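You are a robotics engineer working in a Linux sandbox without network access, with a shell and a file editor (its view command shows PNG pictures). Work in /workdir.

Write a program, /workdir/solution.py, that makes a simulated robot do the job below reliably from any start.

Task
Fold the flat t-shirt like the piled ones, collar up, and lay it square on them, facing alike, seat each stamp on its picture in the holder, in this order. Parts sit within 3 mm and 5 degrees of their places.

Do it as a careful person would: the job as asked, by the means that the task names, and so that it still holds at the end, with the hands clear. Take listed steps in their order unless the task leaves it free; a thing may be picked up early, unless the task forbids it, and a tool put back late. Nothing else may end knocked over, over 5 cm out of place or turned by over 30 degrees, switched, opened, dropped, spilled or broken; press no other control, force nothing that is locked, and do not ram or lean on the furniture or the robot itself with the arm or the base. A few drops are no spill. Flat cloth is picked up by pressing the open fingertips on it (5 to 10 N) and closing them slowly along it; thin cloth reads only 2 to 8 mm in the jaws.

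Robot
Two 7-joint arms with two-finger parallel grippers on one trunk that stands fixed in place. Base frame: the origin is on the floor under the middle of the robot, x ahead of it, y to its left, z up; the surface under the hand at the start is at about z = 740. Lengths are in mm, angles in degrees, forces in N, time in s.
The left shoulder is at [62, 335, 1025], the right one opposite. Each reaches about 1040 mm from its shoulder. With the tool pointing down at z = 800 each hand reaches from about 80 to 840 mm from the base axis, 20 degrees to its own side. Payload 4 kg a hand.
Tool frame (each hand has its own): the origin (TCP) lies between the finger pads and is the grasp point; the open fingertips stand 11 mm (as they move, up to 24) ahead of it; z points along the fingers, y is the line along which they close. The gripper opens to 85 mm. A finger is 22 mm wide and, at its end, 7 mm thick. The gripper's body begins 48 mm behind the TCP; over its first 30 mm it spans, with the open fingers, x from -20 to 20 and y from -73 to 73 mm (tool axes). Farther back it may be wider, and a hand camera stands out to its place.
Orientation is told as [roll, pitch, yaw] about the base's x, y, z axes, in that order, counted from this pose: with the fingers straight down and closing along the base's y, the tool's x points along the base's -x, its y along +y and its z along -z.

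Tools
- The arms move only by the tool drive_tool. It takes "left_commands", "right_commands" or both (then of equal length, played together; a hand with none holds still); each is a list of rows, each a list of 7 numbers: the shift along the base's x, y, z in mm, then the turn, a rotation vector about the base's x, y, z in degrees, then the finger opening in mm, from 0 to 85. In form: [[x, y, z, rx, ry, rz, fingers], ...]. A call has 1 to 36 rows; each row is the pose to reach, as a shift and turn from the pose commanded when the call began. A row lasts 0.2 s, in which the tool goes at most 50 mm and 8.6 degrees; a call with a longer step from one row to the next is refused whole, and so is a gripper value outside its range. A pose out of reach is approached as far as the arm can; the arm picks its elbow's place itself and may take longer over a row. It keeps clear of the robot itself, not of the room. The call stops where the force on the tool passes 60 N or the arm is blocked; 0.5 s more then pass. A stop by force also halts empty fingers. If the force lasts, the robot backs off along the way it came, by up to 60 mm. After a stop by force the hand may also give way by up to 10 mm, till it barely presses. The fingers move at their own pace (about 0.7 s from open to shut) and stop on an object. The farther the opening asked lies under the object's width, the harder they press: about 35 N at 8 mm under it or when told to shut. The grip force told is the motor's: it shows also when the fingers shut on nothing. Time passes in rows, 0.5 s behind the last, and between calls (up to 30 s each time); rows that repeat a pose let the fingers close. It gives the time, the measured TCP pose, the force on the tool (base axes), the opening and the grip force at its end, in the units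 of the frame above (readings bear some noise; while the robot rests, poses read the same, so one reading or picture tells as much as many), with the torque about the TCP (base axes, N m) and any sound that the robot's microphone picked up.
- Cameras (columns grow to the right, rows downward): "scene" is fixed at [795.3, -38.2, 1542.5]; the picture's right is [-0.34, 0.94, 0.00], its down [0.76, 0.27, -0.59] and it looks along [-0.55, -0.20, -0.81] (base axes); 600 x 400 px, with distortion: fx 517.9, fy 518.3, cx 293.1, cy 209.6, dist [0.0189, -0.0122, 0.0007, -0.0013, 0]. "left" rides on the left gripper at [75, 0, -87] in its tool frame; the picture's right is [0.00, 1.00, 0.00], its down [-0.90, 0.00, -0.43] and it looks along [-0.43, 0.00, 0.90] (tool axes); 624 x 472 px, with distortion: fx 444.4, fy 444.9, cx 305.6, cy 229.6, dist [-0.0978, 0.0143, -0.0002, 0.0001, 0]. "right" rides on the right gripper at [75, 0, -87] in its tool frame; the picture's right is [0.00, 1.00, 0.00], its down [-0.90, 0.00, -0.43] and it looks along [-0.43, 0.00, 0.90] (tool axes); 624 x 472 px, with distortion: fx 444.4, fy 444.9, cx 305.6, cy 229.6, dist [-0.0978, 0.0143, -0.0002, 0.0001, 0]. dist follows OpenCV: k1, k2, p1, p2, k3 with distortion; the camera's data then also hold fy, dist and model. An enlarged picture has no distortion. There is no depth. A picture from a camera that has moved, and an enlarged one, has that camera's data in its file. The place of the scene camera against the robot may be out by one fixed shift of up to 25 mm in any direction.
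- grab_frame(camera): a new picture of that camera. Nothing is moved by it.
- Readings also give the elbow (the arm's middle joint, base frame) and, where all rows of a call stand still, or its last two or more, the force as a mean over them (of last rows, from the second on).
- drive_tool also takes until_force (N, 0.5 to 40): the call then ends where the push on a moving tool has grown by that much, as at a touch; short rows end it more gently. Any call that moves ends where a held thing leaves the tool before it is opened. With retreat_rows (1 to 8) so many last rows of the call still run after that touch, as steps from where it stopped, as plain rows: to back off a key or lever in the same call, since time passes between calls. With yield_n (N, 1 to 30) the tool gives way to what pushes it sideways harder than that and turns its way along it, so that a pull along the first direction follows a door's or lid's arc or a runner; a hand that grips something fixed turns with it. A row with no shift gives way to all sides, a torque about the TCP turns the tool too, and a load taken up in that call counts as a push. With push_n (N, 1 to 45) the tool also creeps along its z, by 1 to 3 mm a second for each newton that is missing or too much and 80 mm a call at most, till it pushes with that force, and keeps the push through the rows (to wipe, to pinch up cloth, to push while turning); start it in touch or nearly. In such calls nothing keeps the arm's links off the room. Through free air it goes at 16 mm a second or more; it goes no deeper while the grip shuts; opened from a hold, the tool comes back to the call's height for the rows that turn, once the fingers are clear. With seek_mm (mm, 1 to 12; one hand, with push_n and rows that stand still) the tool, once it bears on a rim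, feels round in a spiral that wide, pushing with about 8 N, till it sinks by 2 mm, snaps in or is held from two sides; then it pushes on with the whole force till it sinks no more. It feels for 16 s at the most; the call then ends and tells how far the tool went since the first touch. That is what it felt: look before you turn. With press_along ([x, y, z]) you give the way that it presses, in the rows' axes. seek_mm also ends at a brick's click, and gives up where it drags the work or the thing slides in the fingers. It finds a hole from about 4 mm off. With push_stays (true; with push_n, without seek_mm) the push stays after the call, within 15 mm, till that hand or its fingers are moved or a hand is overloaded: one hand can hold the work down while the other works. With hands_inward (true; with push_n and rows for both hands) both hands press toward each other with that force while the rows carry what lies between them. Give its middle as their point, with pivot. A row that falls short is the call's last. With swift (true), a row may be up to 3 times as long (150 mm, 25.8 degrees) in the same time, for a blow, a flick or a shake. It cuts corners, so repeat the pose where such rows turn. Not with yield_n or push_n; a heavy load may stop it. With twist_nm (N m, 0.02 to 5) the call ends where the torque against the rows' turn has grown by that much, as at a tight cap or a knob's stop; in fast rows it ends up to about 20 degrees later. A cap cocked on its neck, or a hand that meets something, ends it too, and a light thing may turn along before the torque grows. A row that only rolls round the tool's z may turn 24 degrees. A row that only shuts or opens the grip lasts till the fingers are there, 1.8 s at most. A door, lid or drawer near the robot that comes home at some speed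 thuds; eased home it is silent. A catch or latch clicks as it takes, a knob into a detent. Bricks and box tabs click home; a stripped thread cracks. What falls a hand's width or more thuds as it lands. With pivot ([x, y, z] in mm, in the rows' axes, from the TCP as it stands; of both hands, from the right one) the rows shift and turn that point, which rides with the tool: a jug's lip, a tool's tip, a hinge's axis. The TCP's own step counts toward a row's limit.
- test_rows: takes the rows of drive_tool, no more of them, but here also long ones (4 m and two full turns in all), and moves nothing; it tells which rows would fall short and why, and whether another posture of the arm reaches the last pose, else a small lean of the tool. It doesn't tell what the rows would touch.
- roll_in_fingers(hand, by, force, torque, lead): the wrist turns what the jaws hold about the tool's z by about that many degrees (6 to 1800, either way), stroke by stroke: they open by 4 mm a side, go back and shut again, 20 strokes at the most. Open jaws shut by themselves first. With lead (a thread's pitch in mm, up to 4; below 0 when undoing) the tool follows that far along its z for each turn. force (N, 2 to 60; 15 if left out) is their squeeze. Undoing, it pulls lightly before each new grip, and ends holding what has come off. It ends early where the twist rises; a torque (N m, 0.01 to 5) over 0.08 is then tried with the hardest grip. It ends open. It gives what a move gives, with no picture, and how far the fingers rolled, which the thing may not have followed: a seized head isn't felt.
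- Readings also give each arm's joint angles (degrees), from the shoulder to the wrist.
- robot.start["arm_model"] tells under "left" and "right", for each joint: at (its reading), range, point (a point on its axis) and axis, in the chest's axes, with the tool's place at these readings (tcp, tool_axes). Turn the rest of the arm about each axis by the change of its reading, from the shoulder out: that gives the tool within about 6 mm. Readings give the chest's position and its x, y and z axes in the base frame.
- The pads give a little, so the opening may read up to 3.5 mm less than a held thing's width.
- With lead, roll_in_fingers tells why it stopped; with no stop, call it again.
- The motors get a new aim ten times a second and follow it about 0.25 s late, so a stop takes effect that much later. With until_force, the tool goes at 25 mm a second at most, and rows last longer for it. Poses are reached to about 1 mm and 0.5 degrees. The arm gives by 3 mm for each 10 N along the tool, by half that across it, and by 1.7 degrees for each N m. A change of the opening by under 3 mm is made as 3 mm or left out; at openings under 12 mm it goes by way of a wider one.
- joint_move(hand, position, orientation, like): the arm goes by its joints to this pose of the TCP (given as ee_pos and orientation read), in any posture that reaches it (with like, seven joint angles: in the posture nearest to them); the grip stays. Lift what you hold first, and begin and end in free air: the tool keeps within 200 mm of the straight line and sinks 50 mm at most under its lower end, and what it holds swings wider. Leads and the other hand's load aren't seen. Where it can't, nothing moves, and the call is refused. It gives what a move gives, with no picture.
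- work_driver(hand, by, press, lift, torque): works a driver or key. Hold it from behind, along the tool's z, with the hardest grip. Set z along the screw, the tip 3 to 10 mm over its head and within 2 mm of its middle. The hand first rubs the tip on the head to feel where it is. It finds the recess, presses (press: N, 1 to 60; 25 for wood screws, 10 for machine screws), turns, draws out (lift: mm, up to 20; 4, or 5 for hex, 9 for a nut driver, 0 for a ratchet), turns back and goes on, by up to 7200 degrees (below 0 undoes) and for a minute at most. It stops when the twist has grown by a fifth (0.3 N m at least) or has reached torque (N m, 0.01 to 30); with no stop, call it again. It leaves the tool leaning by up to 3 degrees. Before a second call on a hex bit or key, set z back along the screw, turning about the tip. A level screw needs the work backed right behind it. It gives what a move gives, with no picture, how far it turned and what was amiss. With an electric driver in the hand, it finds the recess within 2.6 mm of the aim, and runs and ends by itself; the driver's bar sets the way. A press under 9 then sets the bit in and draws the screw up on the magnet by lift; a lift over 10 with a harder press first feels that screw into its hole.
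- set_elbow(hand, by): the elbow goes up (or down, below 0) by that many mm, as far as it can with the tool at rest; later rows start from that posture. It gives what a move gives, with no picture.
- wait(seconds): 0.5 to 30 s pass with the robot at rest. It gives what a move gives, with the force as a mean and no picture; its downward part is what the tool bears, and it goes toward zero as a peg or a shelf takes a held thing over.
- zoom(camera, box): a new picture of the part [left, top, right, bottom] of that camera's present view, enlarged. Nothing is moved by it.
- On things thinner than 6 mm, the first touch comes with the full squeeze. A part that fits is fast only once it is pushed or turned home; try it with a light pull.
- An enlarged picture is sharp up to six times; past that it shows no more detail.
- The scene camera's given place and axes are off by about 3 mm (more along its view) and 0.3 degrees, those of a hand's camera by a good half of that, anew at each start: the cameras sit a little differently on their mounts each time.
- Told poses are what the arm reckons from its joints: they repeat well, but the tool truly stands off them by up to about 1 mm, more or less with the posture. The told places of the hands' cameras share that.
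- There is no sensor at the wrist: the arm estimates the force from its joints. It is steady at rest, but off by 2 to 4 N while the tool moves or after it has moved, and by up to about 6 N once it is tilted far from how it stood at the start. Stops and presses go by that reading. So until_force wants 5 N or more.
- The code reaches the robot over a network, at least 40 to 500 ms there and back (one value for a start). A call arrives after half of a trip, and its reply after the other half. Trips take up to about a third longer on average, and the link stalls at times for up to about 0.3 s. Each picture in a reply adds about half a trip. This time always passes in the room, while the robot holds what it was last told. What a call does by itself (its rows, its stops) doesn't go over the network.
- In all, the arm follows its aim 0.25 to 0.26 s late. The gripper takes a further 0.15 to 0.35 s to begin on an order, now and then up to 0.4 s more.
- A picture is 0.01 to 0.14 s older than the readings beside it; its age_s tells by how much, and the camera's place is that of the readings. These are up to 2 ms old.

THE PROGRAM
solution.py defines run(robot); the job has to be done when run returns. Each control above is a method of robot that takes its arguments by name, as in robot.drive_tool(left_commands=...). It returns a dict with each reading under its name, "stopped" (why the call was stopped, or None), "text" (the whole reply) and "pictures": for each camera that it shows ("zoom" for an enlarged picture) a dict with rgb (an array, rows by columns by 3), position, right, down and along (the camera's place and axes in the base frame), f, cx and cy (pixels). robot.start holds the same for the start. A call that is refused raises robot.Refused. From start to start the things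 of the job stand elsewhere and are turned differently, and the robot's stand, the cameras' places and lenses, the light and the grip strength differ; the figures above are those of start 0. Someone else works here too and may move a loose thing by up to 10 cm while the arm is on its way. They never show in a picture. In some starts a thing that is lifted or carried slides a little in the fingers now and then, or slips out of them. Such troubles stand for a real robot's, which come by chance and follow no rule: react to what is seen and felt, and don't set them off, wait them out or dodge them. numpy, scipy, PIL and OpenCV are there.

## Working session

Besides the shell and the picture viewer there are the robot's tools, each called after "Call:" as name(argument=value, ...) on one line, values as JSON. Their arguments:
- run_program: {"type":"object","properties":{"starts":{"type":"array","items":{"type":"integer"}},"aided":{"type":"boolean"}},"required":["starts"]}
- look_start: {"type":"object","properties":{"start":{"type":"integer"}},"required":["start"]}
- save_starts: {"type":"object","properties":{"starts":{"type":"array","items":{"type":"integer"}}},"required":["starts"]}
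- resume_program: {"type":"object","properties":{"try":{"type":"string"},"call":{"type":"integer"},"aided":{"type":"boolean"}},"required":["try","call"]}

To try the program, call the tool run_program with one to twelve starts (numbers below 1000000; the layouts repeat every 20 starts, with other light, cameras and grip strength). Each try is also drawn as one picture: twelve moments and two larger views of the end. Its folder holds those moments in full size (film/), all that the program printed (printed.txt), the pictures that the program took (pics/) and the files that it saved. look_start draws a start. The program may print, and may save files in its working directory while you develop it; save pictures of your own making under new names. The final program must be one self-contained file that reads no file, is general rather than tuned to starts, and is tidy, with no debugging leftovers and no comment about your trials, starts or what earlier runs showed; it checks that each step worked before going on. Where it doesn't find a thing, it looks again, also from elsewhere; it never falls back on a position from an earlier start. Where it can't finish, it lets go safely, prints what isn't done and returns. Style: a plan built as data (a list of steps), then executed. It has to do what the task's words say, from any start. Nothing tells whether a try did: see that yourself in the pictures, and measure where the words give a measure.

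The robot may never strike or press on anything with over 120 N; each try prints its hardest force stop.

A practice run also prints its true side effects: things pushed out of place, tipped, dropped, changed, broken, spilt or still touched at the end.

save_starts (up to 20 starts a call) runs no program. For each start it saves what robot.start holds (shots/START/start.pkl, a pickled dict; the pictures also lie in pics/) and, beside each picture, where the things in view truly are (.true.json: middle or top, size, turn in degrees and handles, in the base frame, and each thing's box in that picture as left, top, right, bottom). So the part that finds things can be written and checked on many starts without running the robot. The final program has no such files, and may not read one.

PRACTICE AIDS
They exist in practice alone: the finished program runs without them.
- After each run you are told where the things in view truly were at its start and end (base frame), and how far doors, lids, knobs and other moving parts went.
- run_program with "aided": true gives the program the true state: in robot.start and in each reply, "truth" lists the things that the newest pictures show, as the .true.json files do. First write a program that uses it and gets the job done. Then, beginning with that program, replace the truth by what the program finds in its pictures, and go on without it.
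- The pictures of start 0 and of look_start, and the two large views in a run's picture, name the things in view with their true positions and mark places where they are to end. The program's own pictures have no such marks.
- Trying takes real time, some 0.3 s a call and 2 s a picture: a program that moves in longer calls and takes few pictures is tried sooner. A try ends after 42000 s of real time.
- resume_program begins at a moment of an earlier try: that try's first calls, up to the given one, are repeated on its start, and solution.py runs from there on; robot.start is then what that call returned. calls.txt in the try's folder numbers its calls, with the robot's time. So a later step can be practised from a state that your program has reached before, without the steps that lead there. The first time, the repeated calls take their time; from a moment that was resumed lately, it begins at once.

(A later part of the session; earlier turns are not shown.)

```bash
cd /workdir && cat build.sh && wc -l src/*.py solution.py && cat src/a_base.py
```

```text
#!/bin/sh
# no args = clean final build (LOG lines stripped); args = dev tails
cd /workdir
if [ $# -eq 0 ]; then cat src/*.py | grep -v '^ *LOG(' > solution.py; else cat src/*.py > solution.py; fi
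for f in "$@"; do cat dev/$f >> solution.py; done; python3 -m py_compile solution.py
   290 src/a_base.py
   293 src/b_cloth.py
   589 src/c_stamps.py
    50 src/z_plan.py
  1260 solution.py
  2482 total
"""Fold a t-shirt onto its pile, then seat three stamps in their holder.

Lengths are in mm and angles in degrees, in the robot's base frame.
"""
import contextlib
import math
from collections import namedtuple

import cv2
import numpy as np
from scipy import ndimage, optimize
from scipy.spatial.transform import Rotation

HANDS = ("left", "right")
TABLE = 740.0        # height of the table top
FINGERTIP = 24.0     # the shut fingertips stand this far ahead of the TCP
WRIST = 310.0        # the wrist lies this far behind it
CAMERA_MOUNT = np.array([75.0, 0.0, -87.0])
CAMERA_TILT = 25.0   # with this lean of the tool its camera looks straight down
DOWN = np.diag([-1.0, 1.0, -1.0])
PARK = {"left": np.array([480.0, 200.0, 1080.0]), "right": np.array([450.0, -260.0, 1060.0])}
POSTURE = {"left": [12, 18, -8, 85, 0, 78, -20], "right": [48, 18, 46, 91, -10, 78, 0]}


class Trouble(Exception):
    """A step cannot be finished."""


# ---------------------------------------------------------------- geometry

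Pose = namedtuple("Pose", "place axes opening")


def heading(angle):
    return np.array([math.cos(math.radians(angle)), math.sin(math.radians(angle))])


def bearing(vector):
    return math.degrees(math.atan2(vector[1], vector[0]))


def wrapped(angle, period=360.0):
    return (angle + period / 2) % period - period / 2


def leaning(lean):
    """The rotation that swings downward fingers toward the level vector `lean`, by its length."""
    return Rotation.from_rotvec([lean[1], -lean[0], 0.0], degrees=True).as_matrix()


def tool_axes(yaw, lean=(0.0, 0.0)):
    return leaning(lean) @ Rotation.from_euler("z", yaw, degrees=True).as_matrix() @ DOWN


def attitude(axes):
    """Yaw and lean of tool axes."""
    level = axes[:2, 2]
    lean = level / max(np.linalg.norm(level), 1e-9) * math.degrees(math.acos(np.clip(-axes[2, 2], -1, 1)))
    return np.array([bearing(-(leaning(lean).T @ axes)[:2, 0]), *lean])


def tips_at(point, axes, opening):
    """The pose that has the lowest corner of the fingertips at the height of `point`."""
    corner = np.array([0.0, 0.0, 11.0 * abs(axes[2, 0])])
    return Pose(np.asarray(point, float) + corner - FINGERTIP * axes[:, 2], axes, opening)


def camera_on(spot, eye, height):
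    """The pose that has a hand's camera at `height` over the spot `eye`, looking at `spot`, picture top ahead."""
    aim = np.degrees(np.arctan2(np.subtract(spot, eye), height))
    axes = tool_axes(180, [CAMERA_TILT + aim[0], aim[1]])
    return Pose(np.array([*eye, TABLE + height]) - axes @ CAMERA_MOUNT, axes, 85.0)


class Frame:
    """Level axes: `along` points at the angle, `across` to the left of it."""

    def __init__(self, origin, angle):
        self.origin, self.angle = np.array(origin, float), angle
        self.along, self.across = heading(angle), heading(angle + 90)

    def spot(self, along, across):
        return self.origin + np.multiply.outer(along, self.along) + np.multiply.outer(across, self.across)

    def point(self, along, across, height):
        return np.array([*self.spot(along, across), TABLE + height])

    def local(self, spots):
        return (np.asarray(spots)[..., :2] - self.origin) @ np.array([self.along, self.across]).T


# ---------------------------------------------------------------- the arms

class Arms:
    """Moves the hands through poses and keeps the latest readings."""

    def __init__(self, robot):
        self.robot, self.readings = robot, robot.start
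        self.asked = {hand: 85.0 for hand in HANDS}

    def pose(self, hand):
        turn = Rotation.from_euler("xyz", self.readings[hand + "_orientation"], degrees=True)
        return Pose(np.array(self.readings[hand + "_ee_pos"], float), turn.as_matrix() @ DOWN, self.asked[hand])

    def tips(self, hand):
        pose = self.pose(hand)
        return pose.place + FINGERTIP * pose.axes[:, 2]

    def opening(self, hand):
        return self.readings[hand + "_opening"]

    def picture(self, camera):
        reply = self.robot.grab_frame(camera=camera)
        self.readings = {**self.readings, **reply}
        return reply["pictures"][camera]

    def zoom(self, picture, camera, points):
        """An enlarged picture of the part of `picture` that holds the points."""
        pixels = project(picture, points).reshape(-1, 2)
        corners = np.clip([pixels.min(0), pixels.max(0)], 0, picture["rgb"].shape[1::-1])
        return self.robot.zoom(camera=camera, box=corners.round().astype(int).ravel().tolist())["pictures"]["zoom"]

    def drive(self, rows, **options):
        """Plays one call of poses for each hand in `rows`; tells why it stopped, or None."""
        commands = {}
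        for hand, poses in rows.items():
            start = self.pose(hand)
            commands[hand + "_commands"] = [
                [*(pose.place - start.place).tolist(),
                 *Rotation.from_matrix(pose.axes @ start.axes.T).as_rotvec(degrees=True).tolist(),
                 float(pose.opening)] for pose in poses]
            self.asked[hand] = poses[-1].opening
        self.readings = self.robot.drive_tool(**commands, **options)
        return self.readings["stopped"]

    def rows_through(self, ways, pace):
        hands = [hand for hand in HANDS if any(hand in way for way in ways)]
        last = {hand: self.pose(hand) for hand in hands}
        rows = {hand: [] for hand in hands}
        for way in ways:
            goal = {**last, **way}
            shifts = {hand: goal[hand].place - last[hand].place for hand in hands}
            turns = {hand: wrapped(attitude(goal[hand].axes) - attitude(last[hand].axes)) for hand in hands}
            count = max(1, *(math.ceil(np.linalg.norm(shift) / pace) for shift in shifts.values()),
                        *(math.ceil(np.linalg.norm(turn) / 7.0) for turn in turns.values()))
            for hand in hands:
                for share in np.arange(1, count + 1) / count:
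                    yaw, *lean = attitude(last[hand].axes) + share * turns[hand]
                    rows[hand].append(Pose(last[hand].place + share * shifts[hand], tool_axes(yaw, lean),
                                           goal[hand].opening))
            last = goal
        return rows

    def move(self, *ways, pace=40.0, **options):
        """Goes through the ways, each a dict from hand to pose, at `pace` mm a row; tells why it stopped, or None."""
        rows = self.rows_through(ways, pace)
        count = len(next(iter(rows.values())))
        for first in range(0, count, 36):
            part = {hand: poses[first:first + 36] for hand, poses in rows.items()}
            stopped = self.drive(part, **options)
            if stopped:
                return stopped
            if any(self.miss(hand, poses[-1]) > 12 for hand, poses in part.items()):
                return "a hand fell short of its aim"
        return None

    def miss(self, hand, pose):
        return np.linalg.norm(self.pose(hand).place - pose.place)

    def go(self, *ways, pace=40.0):
        """A move that has to arrive."""
        stopped = self.move(*ways, pace=pace)
        if stopped:
            raise Trouble("a move ended early: " + stopped)

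    def shifted(self, hand, shift, opening=None):
        pose = self.pose(hand)
        return Pose(pose.place + shift, pose.axes, pose.opening if opening is None else opening)

    def set_fingers(self, hands, openings, **options):
        """Takes the fingers through the openings while the hands stand still."""
        return self.drive({hand: [self.shifted(hand, 0.0, opening) for opening in openings] for hand in hands},
                          **options)

    def unwind(self, hand):
        """Takes an arm to its usual posture, with the camera outward and the elbow to the room."""
        self.readings = self.robot.joint_move(hand=hand, position=PARK[hand].tolist(), orientation=[0, 0, 180],
                                              like=POSTURE[hand])

    def take_posture(self):
        """Brings the hands away from the wall, then unwinds the arms."""
        self.go({hand: Pose(PARK[hand], self.pose(hand).axes, 85.0) for hand in HANDS})
        for hand in HANDS:
            self.unwind(hand)

    def rise(self):
        """Raises hands that are low straight up, clear of all that lies on the table."""
        rises = {hand: TABLE + 180 - self.tips(hand)[2] for hand in HANDS}
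        if max(rises.values()) > 0:
            self.move({hand: self.shifted(hand, [0, 0, rise]) for hand, rise in rises.items() if rise > 0}, pace=25)

    def let_go(self):
        """Lowers shut hands till what they hold is borne, opens them and raises them."""
        shut = [hand for hand in HANDS if self.asked[hand] < 40]
        if shut:
            drop = min(self.tips(hand)[2] for hand in shut) - TABLE - 8
            if drop > 0:
                self.move({hand: self.shifted(hand, [0, 0, -drop]) for hand in shut}, pace=5, until_force=6)
            self.set_fingers(shut, [max(self.opening(hand) for hand in shut) + 15])
        self.rise()

    def park(self):
        self.rise()
        self.go({hand: Pose(PARK[hand], tool_axes(250), 85.0) for hand in HANDS})


# ---------------------------------------------------------------- pictures

def project(picture, points):
    """Columns and rows at which points show in a picture; far outside it for points out of view."""
    offset = np.asarray(points, float) - picture["position"]
    depth = np.maximum(offset @ picture["along"], 1e-6)
    x, y = offset @ picture["right"] / depth, offset @ picture["down"] / depth
    k1, k2, p1, p2, k3 = picture.get("dist", np.zeros(5))
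    r2 = x * x + y * y
    gain = 1 + r2 * (k1 + r2 * (k2 + r2 * k3))
    column = picture["f"] * (x * gain + 2 * p1 * x * y + p2 * (r2 + 2 * x * x)) + picture["cx"]
    row = picture.get("fy", picture["f"]) * (y * gain + p1 * (r2 + 2 * y * y) + 2 * p2 * x * y) + picture["cy"]
    return np.where((r2 < 1.5)[..., None], np.stack([column, row], -1), -1e4)


def back_project(picture, pixels, height):
    """The spots, at a height over the table, that pixels show."""
    lens = np.array([[picture["f"], 0, picture["cx"]], [0, picture.get("fy", picture["f"]), picture["cy"]], [0, 0, 1]])
    flat = cv2.undistortPoints(np.array(pixels, float).reshape(-1, 1, 2), lens,
                               np.array(picture.get("dist", np.zeros(5)), float)).reshape(-1, 2)
    rays = flat[:, :1] * picture["right"] + flat[:, 1:] * picture["down"] + picture["along"]
    return (picture["position"] + rays * (TABLE + height - picture["position"][2]) / rays[:, 2:])[:, :2]


def sample(picture, layer, points):
    """Values of a picture-sized layer at an array of points; zero out of view."""
    return ndimage.map_coordinates(layer, np.moveaxis(project(picture, points), -1, 0)[::-1], order=1)


Colours = namedtuple("Colours", "yellow warm lit hidden")


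def colours(picture, blur=1.0):
    """How much yellower and warmer than the table each pixel is, and which ones the open black fingers hide."""
    red, green, blue = (cv2.GaussianBlur(picture["rgb"].astype(np.float32), (0, 0), blur) + 4).transpose(2, 0, 1)
    yellow, warm = (2 * green - red - blue) / green, (red - blue) / green
    bright = np.maximum(np.maximum(red, green), blue)
    lit = bright > 0.3 * np.percentile(bright, 90)
    table = lit & (yellow < 0.22) & (np.abs(warm - 0.1) < 0.4)
    if table.sum() > 500:
        yellow, warm = yellow - np.median(yellow[table]), warm - np.median(warm[table])
    rows, columns = np.indices(lit.shape) / np.reshape(lit.shape, (2, 1, 1))
    fingers = (rows > 0.58) & (np.abs(columns - 0.5) > 0.22)
    labels, _ = ndimage.label(ndimage.binary_opening(fingers & ~lit & (np.abs(warm) < 0.35), iterations=3))
    hidden = np.isin(labels, labels[-1][labels[-1] > 0])
    return Colours(yellow, warm, lit, hidden)


Blob = namedtuple("Blob", "rim area middle cut")   # cut: pixels of its rim at a finger or the picture's border


def blobs(picture, mask, hidden, height, least_area):
    """The patches of a mask as seen at a height over the table, largest first."""
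    unseen = ndimage.binary_dilation(np.pad(hidden[1:-1, 1:-1], 1, constant_values=True), iterations=4)
    found = []
    for contour in cv2.findContours(mask.astype(np.uint8), cv2.RETR_EXTERNAL, cv2.CHAIN_APPROX_NONE)[0]:
        if len(contour) < 30:
            continue
        rim = back_project(picture, contour, height)
        moments = cv2.moments(rim.astype(np.float32))
        if moments["m00"] > least_area:
            middle = np.array([moments["m10"], moments["m01"]]) / moments["m00"]
            found.append(Blob(rim, moments["m00"], middle, unseen[contour[:, 0, 1], contour[:, 0, 0]].sum()))
    return sorted(found, key=lambda blob: -blob.area)


def edge_angle(rim, reach=8):
    """The angle, within 45 degrees of the x axis, that most of a rim runs along or across."""
    chords = np.roll(rim, -reach, 0) - np.roll(rim, reach, 0)
    angles = np.degrees(np.arctan2(chords[:, 1], chords[:, 0]))
    trials = np.arange(-45, 45, 0.25)
    votes = np.exp(-(wrapped(angles[:, None] - trials, 90) / 5) ** 2).sum(0)
    return float(trials[votes.argmax()])
```

```bash
cd /workdir && cat src/b_cloth.py
```

```text
# ---------------------------------------------------------------- seeing cloth

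PILE_TOP = 40.0      # height of the pile over the table
PILE_RIM = 32.0      # height at which its outline shows
LAID_RIM = 54.0      # the same for a shirt laid on it


class Outline:
    """A shirt from above, flat or folded, in a frame at the middle of its near edge that points to the collar."""

    def __init__(self, blob):
        self.middle = blob.middle
        rough = Frame(blob.middle, edge_angle(blob.rim))
        self.trace(blob.rim, Frame(rough.spot(rough.local(blob.rim)[:, 0].min(), 0.0), rough.angle))
        body = np.arange(0.12 * self.length, min(0.8 * self.length, 225))
        centres = (self.edge(1, body) + self.edge(-1, body)) / 2
        slope, offset = np.polyfit(body, centres, 1)
        near = np.median(self.near(offset + np.arange(-60, 60)))
        self.trace(blob.rim, Frame(self.frame.spot(near, offset + slope * near),
                                   self.frame.angle + math.degrees(math.atan(slope))))
        self.collar, self.collar_width = self.find_collar()

    def trace(self, rim, frame):
        self.frame, self.rim = frame, frame.local(rim)
        self.length = self.rim[:, 0].max()

    def extreme(self, axis, sign, places):
        """The rim's outermost coordinate along an axis, at places on the other axis."""
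        near = np.abs(self.rim[:, 1 - axis] - np.asarray(places, float)[..., None]) < 1.6
        values = np.where(near, sign * self.rim[:, axis], -np.inf).max(-1)
        return sign * np.where(np.isfinite(values), values, 0.0)

    def edge(self, side, along):
        return self.extreme(1, side, along)

    def near(self, across):
        return self.extreme(0, -1, across)

    def far(self, across):
        return self.extreme(0, 1, across)

    def width(self, first, last):
        along = np.arange(first, last)
        return float(np.median(self.edge(1, along) - self.edge(-1, along)))

    def find_collar(self):
        """How far across the collar's middle lies, and its width: it is a notch between two peaks in the far edge."""
        across = np.arange(-160, 161)
        far = ndimage.gaussian_filter1d(self.far(across), 1.5)
        middles, halves = np.meshgrid(np.arange(70, len(across) - 70), np.arange(30, 62))
        best = (far[middles - halves] + far[middles + halves]).argmax()
        return float(across[middles.flat[best]]), 2.0 * halves.flat[best]


def cloth_mask(seen):
    return ndimage.binary_opening((seen.yellow > 0.16) & (seen.warm > 0.3) & ~seen.hidden, iterations=2)


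def cloth_blobs(picture, height):
    seen = colours(picture)
    return blobs(picture, cloth_mask(seen), seen.hidden, height, 6000)


def overlook(hand, spot):
    """A hand's pose for a view of the table round a spot, clear of the trunk, the wall and the other hand."""
    if hand == "left":
        eye = np.clip(spot, [400, 0], [680, 320])
        return camera_on(eye, eye, 570)
    eye = np.clip(np.add(spot, [100, 0]), [520, -320], [720, 0])
    return camera_on(np.clip(np.subtract(spot, [15, 0]), eye - [190, 110], eye + [0, 110]), eye, 430)


def find_cloth(arms, hand, spots, height, fits):
    """Looks at the spots in turn till a cloth fits; a cut one gets another look, its near end between the fingers."""
    for spot in spots:
        for leeway in (0, 25, 50):
            arms.move({hand: overlook(hand, spot)})
            found = sorted(cloth_blobs(arms.picture(hand), height), key=lambda blob: np.linalg.norm(blob.middle - spot))
            for blob in found:
                if blob.cut <= leeway and fits(blob):
                    return Outline(blob)
            cut = [blob for blob in found if blob.cut and np.linalg.norm(blob.middle - spot) < 250]
            if not cut:
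                break
            ahead, aside = cut[0].rim.T
            near_end = aside[ahead <= np.percentile(ahead, 30)]
            spot = np.array([cut[0].middle[0] - 25, (near_end.min() + near_end.max()) / 2])
    return None


def look_at_shirt(job):
    spots = [(520, 100), (620, 120), (440, 220)]
    if job.shirt:
        spots.insert(0, job.shirt.frame.spot(0.45 * job.shirt.length, 0.0))
    job.arms.go({"right": overlook("right", job.pile.middle)})
    shirt = find_cloth(job.arms, "left", spots, 5.0, lambda blob: blob.area > 45000 and np.ptp(blob.rim[:, 0]) > 300)
    if shirt is None:
        raise Trouble("the shirt is not to be seen lying open")
    job.shirt_stayed = job.shirt is not None and np.linalg.norm(shirt.middle - job.shirt.middle) < 4
    job.shirt = shirt
    LOG("shirt:", job.shirt)


def look_at_pile(job, height=PILE_RIM):
    spots = [(400, -310), (560, -310), (400, -150)]
    if job.pile:
        spots.insert(0, job.pile.middle)
    pile = find_cloth(job.arms, "right", spots, height,
                      lambda blob: blob.area > 25000 and np.ptp(blob.rim, axis=0).max() < 340)
    if pile is None:
        raise Trouble("the pile is not to be seen")
    job.pile = pile
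    LOG("pile:", pile)


def lies_as_seen(arms, hand, shirt):
    """Whether, near the fingers, a hand's camera shows no table inside the shirt's outline and no cloth outside."""
    picture = arms.picture(hand)
    seen = colours(picture)
    pixels = np.argwhere((seen.lit & ~seen.hidden)[::12, ::12]) * 12
    spots = back_project(picture, pixels[:, ::-1], 8.0)
    near = np.linalg.norm(spots - arms.tips(hand)[:2], axis=1) < 130
    rim, pixels = shirt.rim[::4].astype(np.float32), tuple(pixels[near].T)
    depth = np.array([cv2.pointPolygonTest(rim, tuple(spot), True) for spot in shirt.frame.local(spots[near])])
    wrong = (cloth_mask(seen)[pixels] & (depth < -12)) | ((seen.warm[pixels] < 0.22) & (depth > 12))
    LOG("as seen", hand, "%.3f" % wrong.mean())
    return wrong.sum() <= 0.04 * wrong.size


def survey(job):
    """Turns both cameras to the table, well clear of the wall, and finds the pile and the shirt."""
    job.arms.take_posture()
    look_at_pile(job)
    look_at_shirt(job)
    job.body_width = job.shirt.width(30, 200)


# ---------------------------------------------------------------- folding

# The way of each side's fold line, as steps inward and heights. The second side stays low to spare the first fold.
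TUCK_UP = {1: [(15, 70), (55, 130), (115, 172), (175, 180)], -1: [(25, 65), (70, 115), (120, 145), (155, 165)]}
TUCK_DOWN = {1: [(150, 150), (60, 62), (30, 35)], -1: [(138, 138), (60, 62), (30, 35)]}
SPREAD = {1: (-1, -3), -1: (5, 10)}             # how far inside the pile's half width a side is pinched: hem, shoulder
PINCH_ACROSS = {"left": 36.0, "right": -36.0}   # the two pinches on the strip's middle line
SIDE_YAW = {"left": 270.0, "right": 90.0}       # there the hands stand back to back, with their cameras outward
PINCH_LEAN = {"left": 29.0, "right": 1.0}       # and lean apart, so that they keep clear of each other
CARRY_LEAN = {"left": 32.0, "right": 3.0}       # a little more for the carry; much more would pleat the hanging cloth
WRIST_AHEAD = 410.0                             # with the wrist farther back, the upright upper arm may tip to the wall


def pinch(job, spots, axes, opening, least):
    """Presses the open fingertips on the shirt at the spots and closes them along it, on at least so much cloth."""
    arms = job.arms

    def over(height):
        return {hand: tips_at([*spots[hand], TABLE + height], axes[hand], opening) for hand in HANDS}
    arms.go(over(90), over(35))
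    if not job.shirt_stayed and not all(lies_as_seen(arms, hand, job.shirt) for hand in HANDS):
        raise Trouble("the shirt has moved")
    arms.go(over(5), pace=10)
    arms.set_fingers(HANDS, [opening, *np.linspace(opening, 0, round(opening / 13) + 1)], push_n=7)
    if min(arms.opening(hand) for hand in HANDS) < least:
        raise Trouble("the pinch holds too little cloth")


def fold_line(job, side, hem_width):
    """The ends of a side's fold line in the shirt's frame; `hem_width` is the width with that side still open."""
    shirt, half = job.shirt, job.pile.width(40, 170) / 2 - 3
    flap = job.body_width / 2 - half + SPREAD[side][0]
    hem = np.median(shirt.edge(-side, np.arange(15, 60))) + side * (hem_width - flap)
    shoulder = shirt.collar + side * (half - SPREAD[side][1])
    top = max(shirt.far(shoulder + side * 15), shirt.far(shoulder - side * 15) - 15)
    return np.array([[np.clip(shirt.near(hem), -6, 6) + 18, hem], [top - 22, shoulder]])


def is_tucked(shirt, side, ends):
    """Whether a side's edge runs straight and near to its fold line."""
    along = np.arange(*ends[:, 0])
    beyond = side * (shirt.edge(side, along) - np.interp(along, *ends.T))
    LOG("tucked %.0f %.0f" % (beyond.max(), beyond.max() - np.median(beyond)))
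    return beyond.max() < min(45, np.median(beyond) + 22)


def swing_under(job, side, ends):
    """Lifts the shirt by a fold line till the side hangs, and lays it down again with the side beneath."""
    arms = job.arms
    spots = dict(zip(("right", "left"), job.shirt.frame.spot(*ends.T)))
    line = Frame(spots["right"], bearing(spots["left"] - spots["right"]))
    axes = {"right": tool_axes(180 + line.angle), "left": tool_axes(180 + line.angle, 22 * line.along)}
    pinch(job, spots, axes, 42, 1.5)
    held = {hand: line.local(arms.tips(hand))[0] for hand in HANDS}
    held["left"] += 2

    def at(inward, height, opening=0.0):
        return {hand: tips_at(line.point(held[hand], -side * inward, height), axes[hand], opening) for hand in HANDS}
    arms.move(*(at(*way) for way in TUCK_UP[side]), pace=28)
    arms.go(*(at(*way) for way in TUCK_DOWN[side]), pace=25)
    arms.go(at(-2, 10), pace=15)
    arms.set_fingers(HANDS, [20])
    arms.go(at(-6, 40, 20), pace=15)
    arms.go(at(-6, 200, 20))


def tuck_side(job, side):
    """Folds a side of the shirt under, and looks anew each time till it is seen to lie folded."""
    hem_width = job.shirt.width(15, 60)
    for _ in range(4):
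        try:
            swing_under(job, side, fold_line(job, side, hem_width))
        except Trouble as trouble:
            print("trying again:", trouble)
            job.arms.let_go()
        look_at_shirt(job)
        if is_tucked(job.shirt, side, fold_line(job, side, hem_width)):
            return
    raise Trouble("the side does not stay folded")


def side_by_side(frame, hand, pitch=0.0, roll=0.0):
    """Axes of a hand on a line across the frame; `roll` goes from 0 at the pinch to 1 for the carry."""
    lean = PINCH_LEAN[hand] + roll * (CARRY_LEAN[hand] - PINCH_LEAN[hand])
    return leaning(pitch * frame.along) @ tool_axes(SIDE_YAW[hand] + frame.angle, -lean * frame.across)


def pinch_middle(job):
    """Pinches the folded strip through all its layers on its middle line, and gives that line's frame."""
    arms = job.arms
    for least in (5.5, 5.5, 3.0, 3.0):
        look_at_pile(job)
        strip, fold = job.shirt, job.shirt.length / 2 - 5
        near_fold = np.arange(fold - 20, fold + 20)
        centre = np.median(strip.edge(1, near_fold) + strip.edge(-1, near_fold)) / 2
        line = Frame(strip.frame.spot(fold, centre), strip.frame.angle)
        axes = {hand: side_by_side(line, hand) for hand in HANDS}
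        arms.go({"left": Pose(line.point(0, 170, 300), axes["left"], 60),
                 "right": Pose(line.point(-60, -200, 300), axes["right"], 60)})
        try:
            pinch(job, {hand: line.spot(0.0, PINCH_ACROSS[hand]) for hand in HANDS}, axes, 80, least)
            return line
        except Trouble as trouble:
            print("trying again:", trouble)
        arms.let_go()
        arms.park()
        look_at_shirt(job)
    raise Trouble("the folded strip cannot be picked up")


def fold_onto_pile(job):
    """Lifts the strip by its middle line, so that it hangs in half, and lays it on the pile, collar end first.

    The hands stay close together while it hangs, or the sleeves' weight would swing the sides open.
    """
    arms = job.arms
    source = pinch_middle(job)
    target = Frame(job.pile.frame.spot(job.pile.length / 2 - 106, 1.0), job.pile.frame.angle)
    held = {hand: source.local(arms.tips(hand))[1] for hand in HANDS}

    def at(frame, along, height, pitch, roll=1.0, opening=0.0):
        if frame is target:
            ahead = max(frame.spot(along, held["right"])[0] - WRIST_AHEAD, 0.0)
            pitch = min(pitch, math.degrees(ahead / (WRIST + FINGERTIP)))
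        return {hand: tips_at(frame.point(along, held[hand], height), side_by_side(frame, hand, pitch, roll), opening)
                for hand in HANDS}
    arms.go(at(source, 0, 130, 10, roll=0.8), at(source, 0, 270, 20), pace=25)
    arms.go(at(target, 260, 270, 28), pace=35)
    arms.go(at(target, 260, PILE_TOP + 202, 28), at(target, 197, PILE_TOP + 148, 18),
            at(target, 118, PILE_TOP + 82, 2), pace=20)
    arms.go(at(target, 36, PILE_TOP + 22, -16), pace=18)
    if min(arms.opening(hand) for hand in HANDS) < 1.5:
        raise Trouble("the shirt has slipped from the fingers")
    arms.set_fingers(HANDS, [26])
    arms.go(at(target, 29, PILE_TOP + 60, -16, opening=26), pace=15)
    arms.go(at(target, 80, PILE_TOP + 190, -8, opening=26))
    arms.park()


def check_pile(job):
    """Compares the laid shirt's outline and collar with the pile as it was."""
    before = job.pile
    look_at_pile(job, LAID_RIM)
    top = job.pile
    rim = before.frame.local(top.frame.spot(*top.rim.T))
    edges = np.abs([rim.min(0) - before.rim.min(0), rim.max(0) - before.rim.max(0)]).max()
    size = np.abs(np.ptp(rim, axis=0) - np.ptp(before.rim, axis=0)).max()
    print("laid shirt: edges within %.0f mm and size within %.0f mm of the pile's, collar %.0f mm off its middle"
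          % (edges, size, abs(top.collar)))
    if edges > 60:
        raise Trouble("the shirt does not lie folded on the pile")
    if max(edges, size, abs(top.collar)) > 25:
        print("not done: the shirt is not quite square on the pile")
    if top.collar_width < before.collar_width - 8:
        print("not done: the collar shows too narrow, so the shirt may not lie smooth")
```

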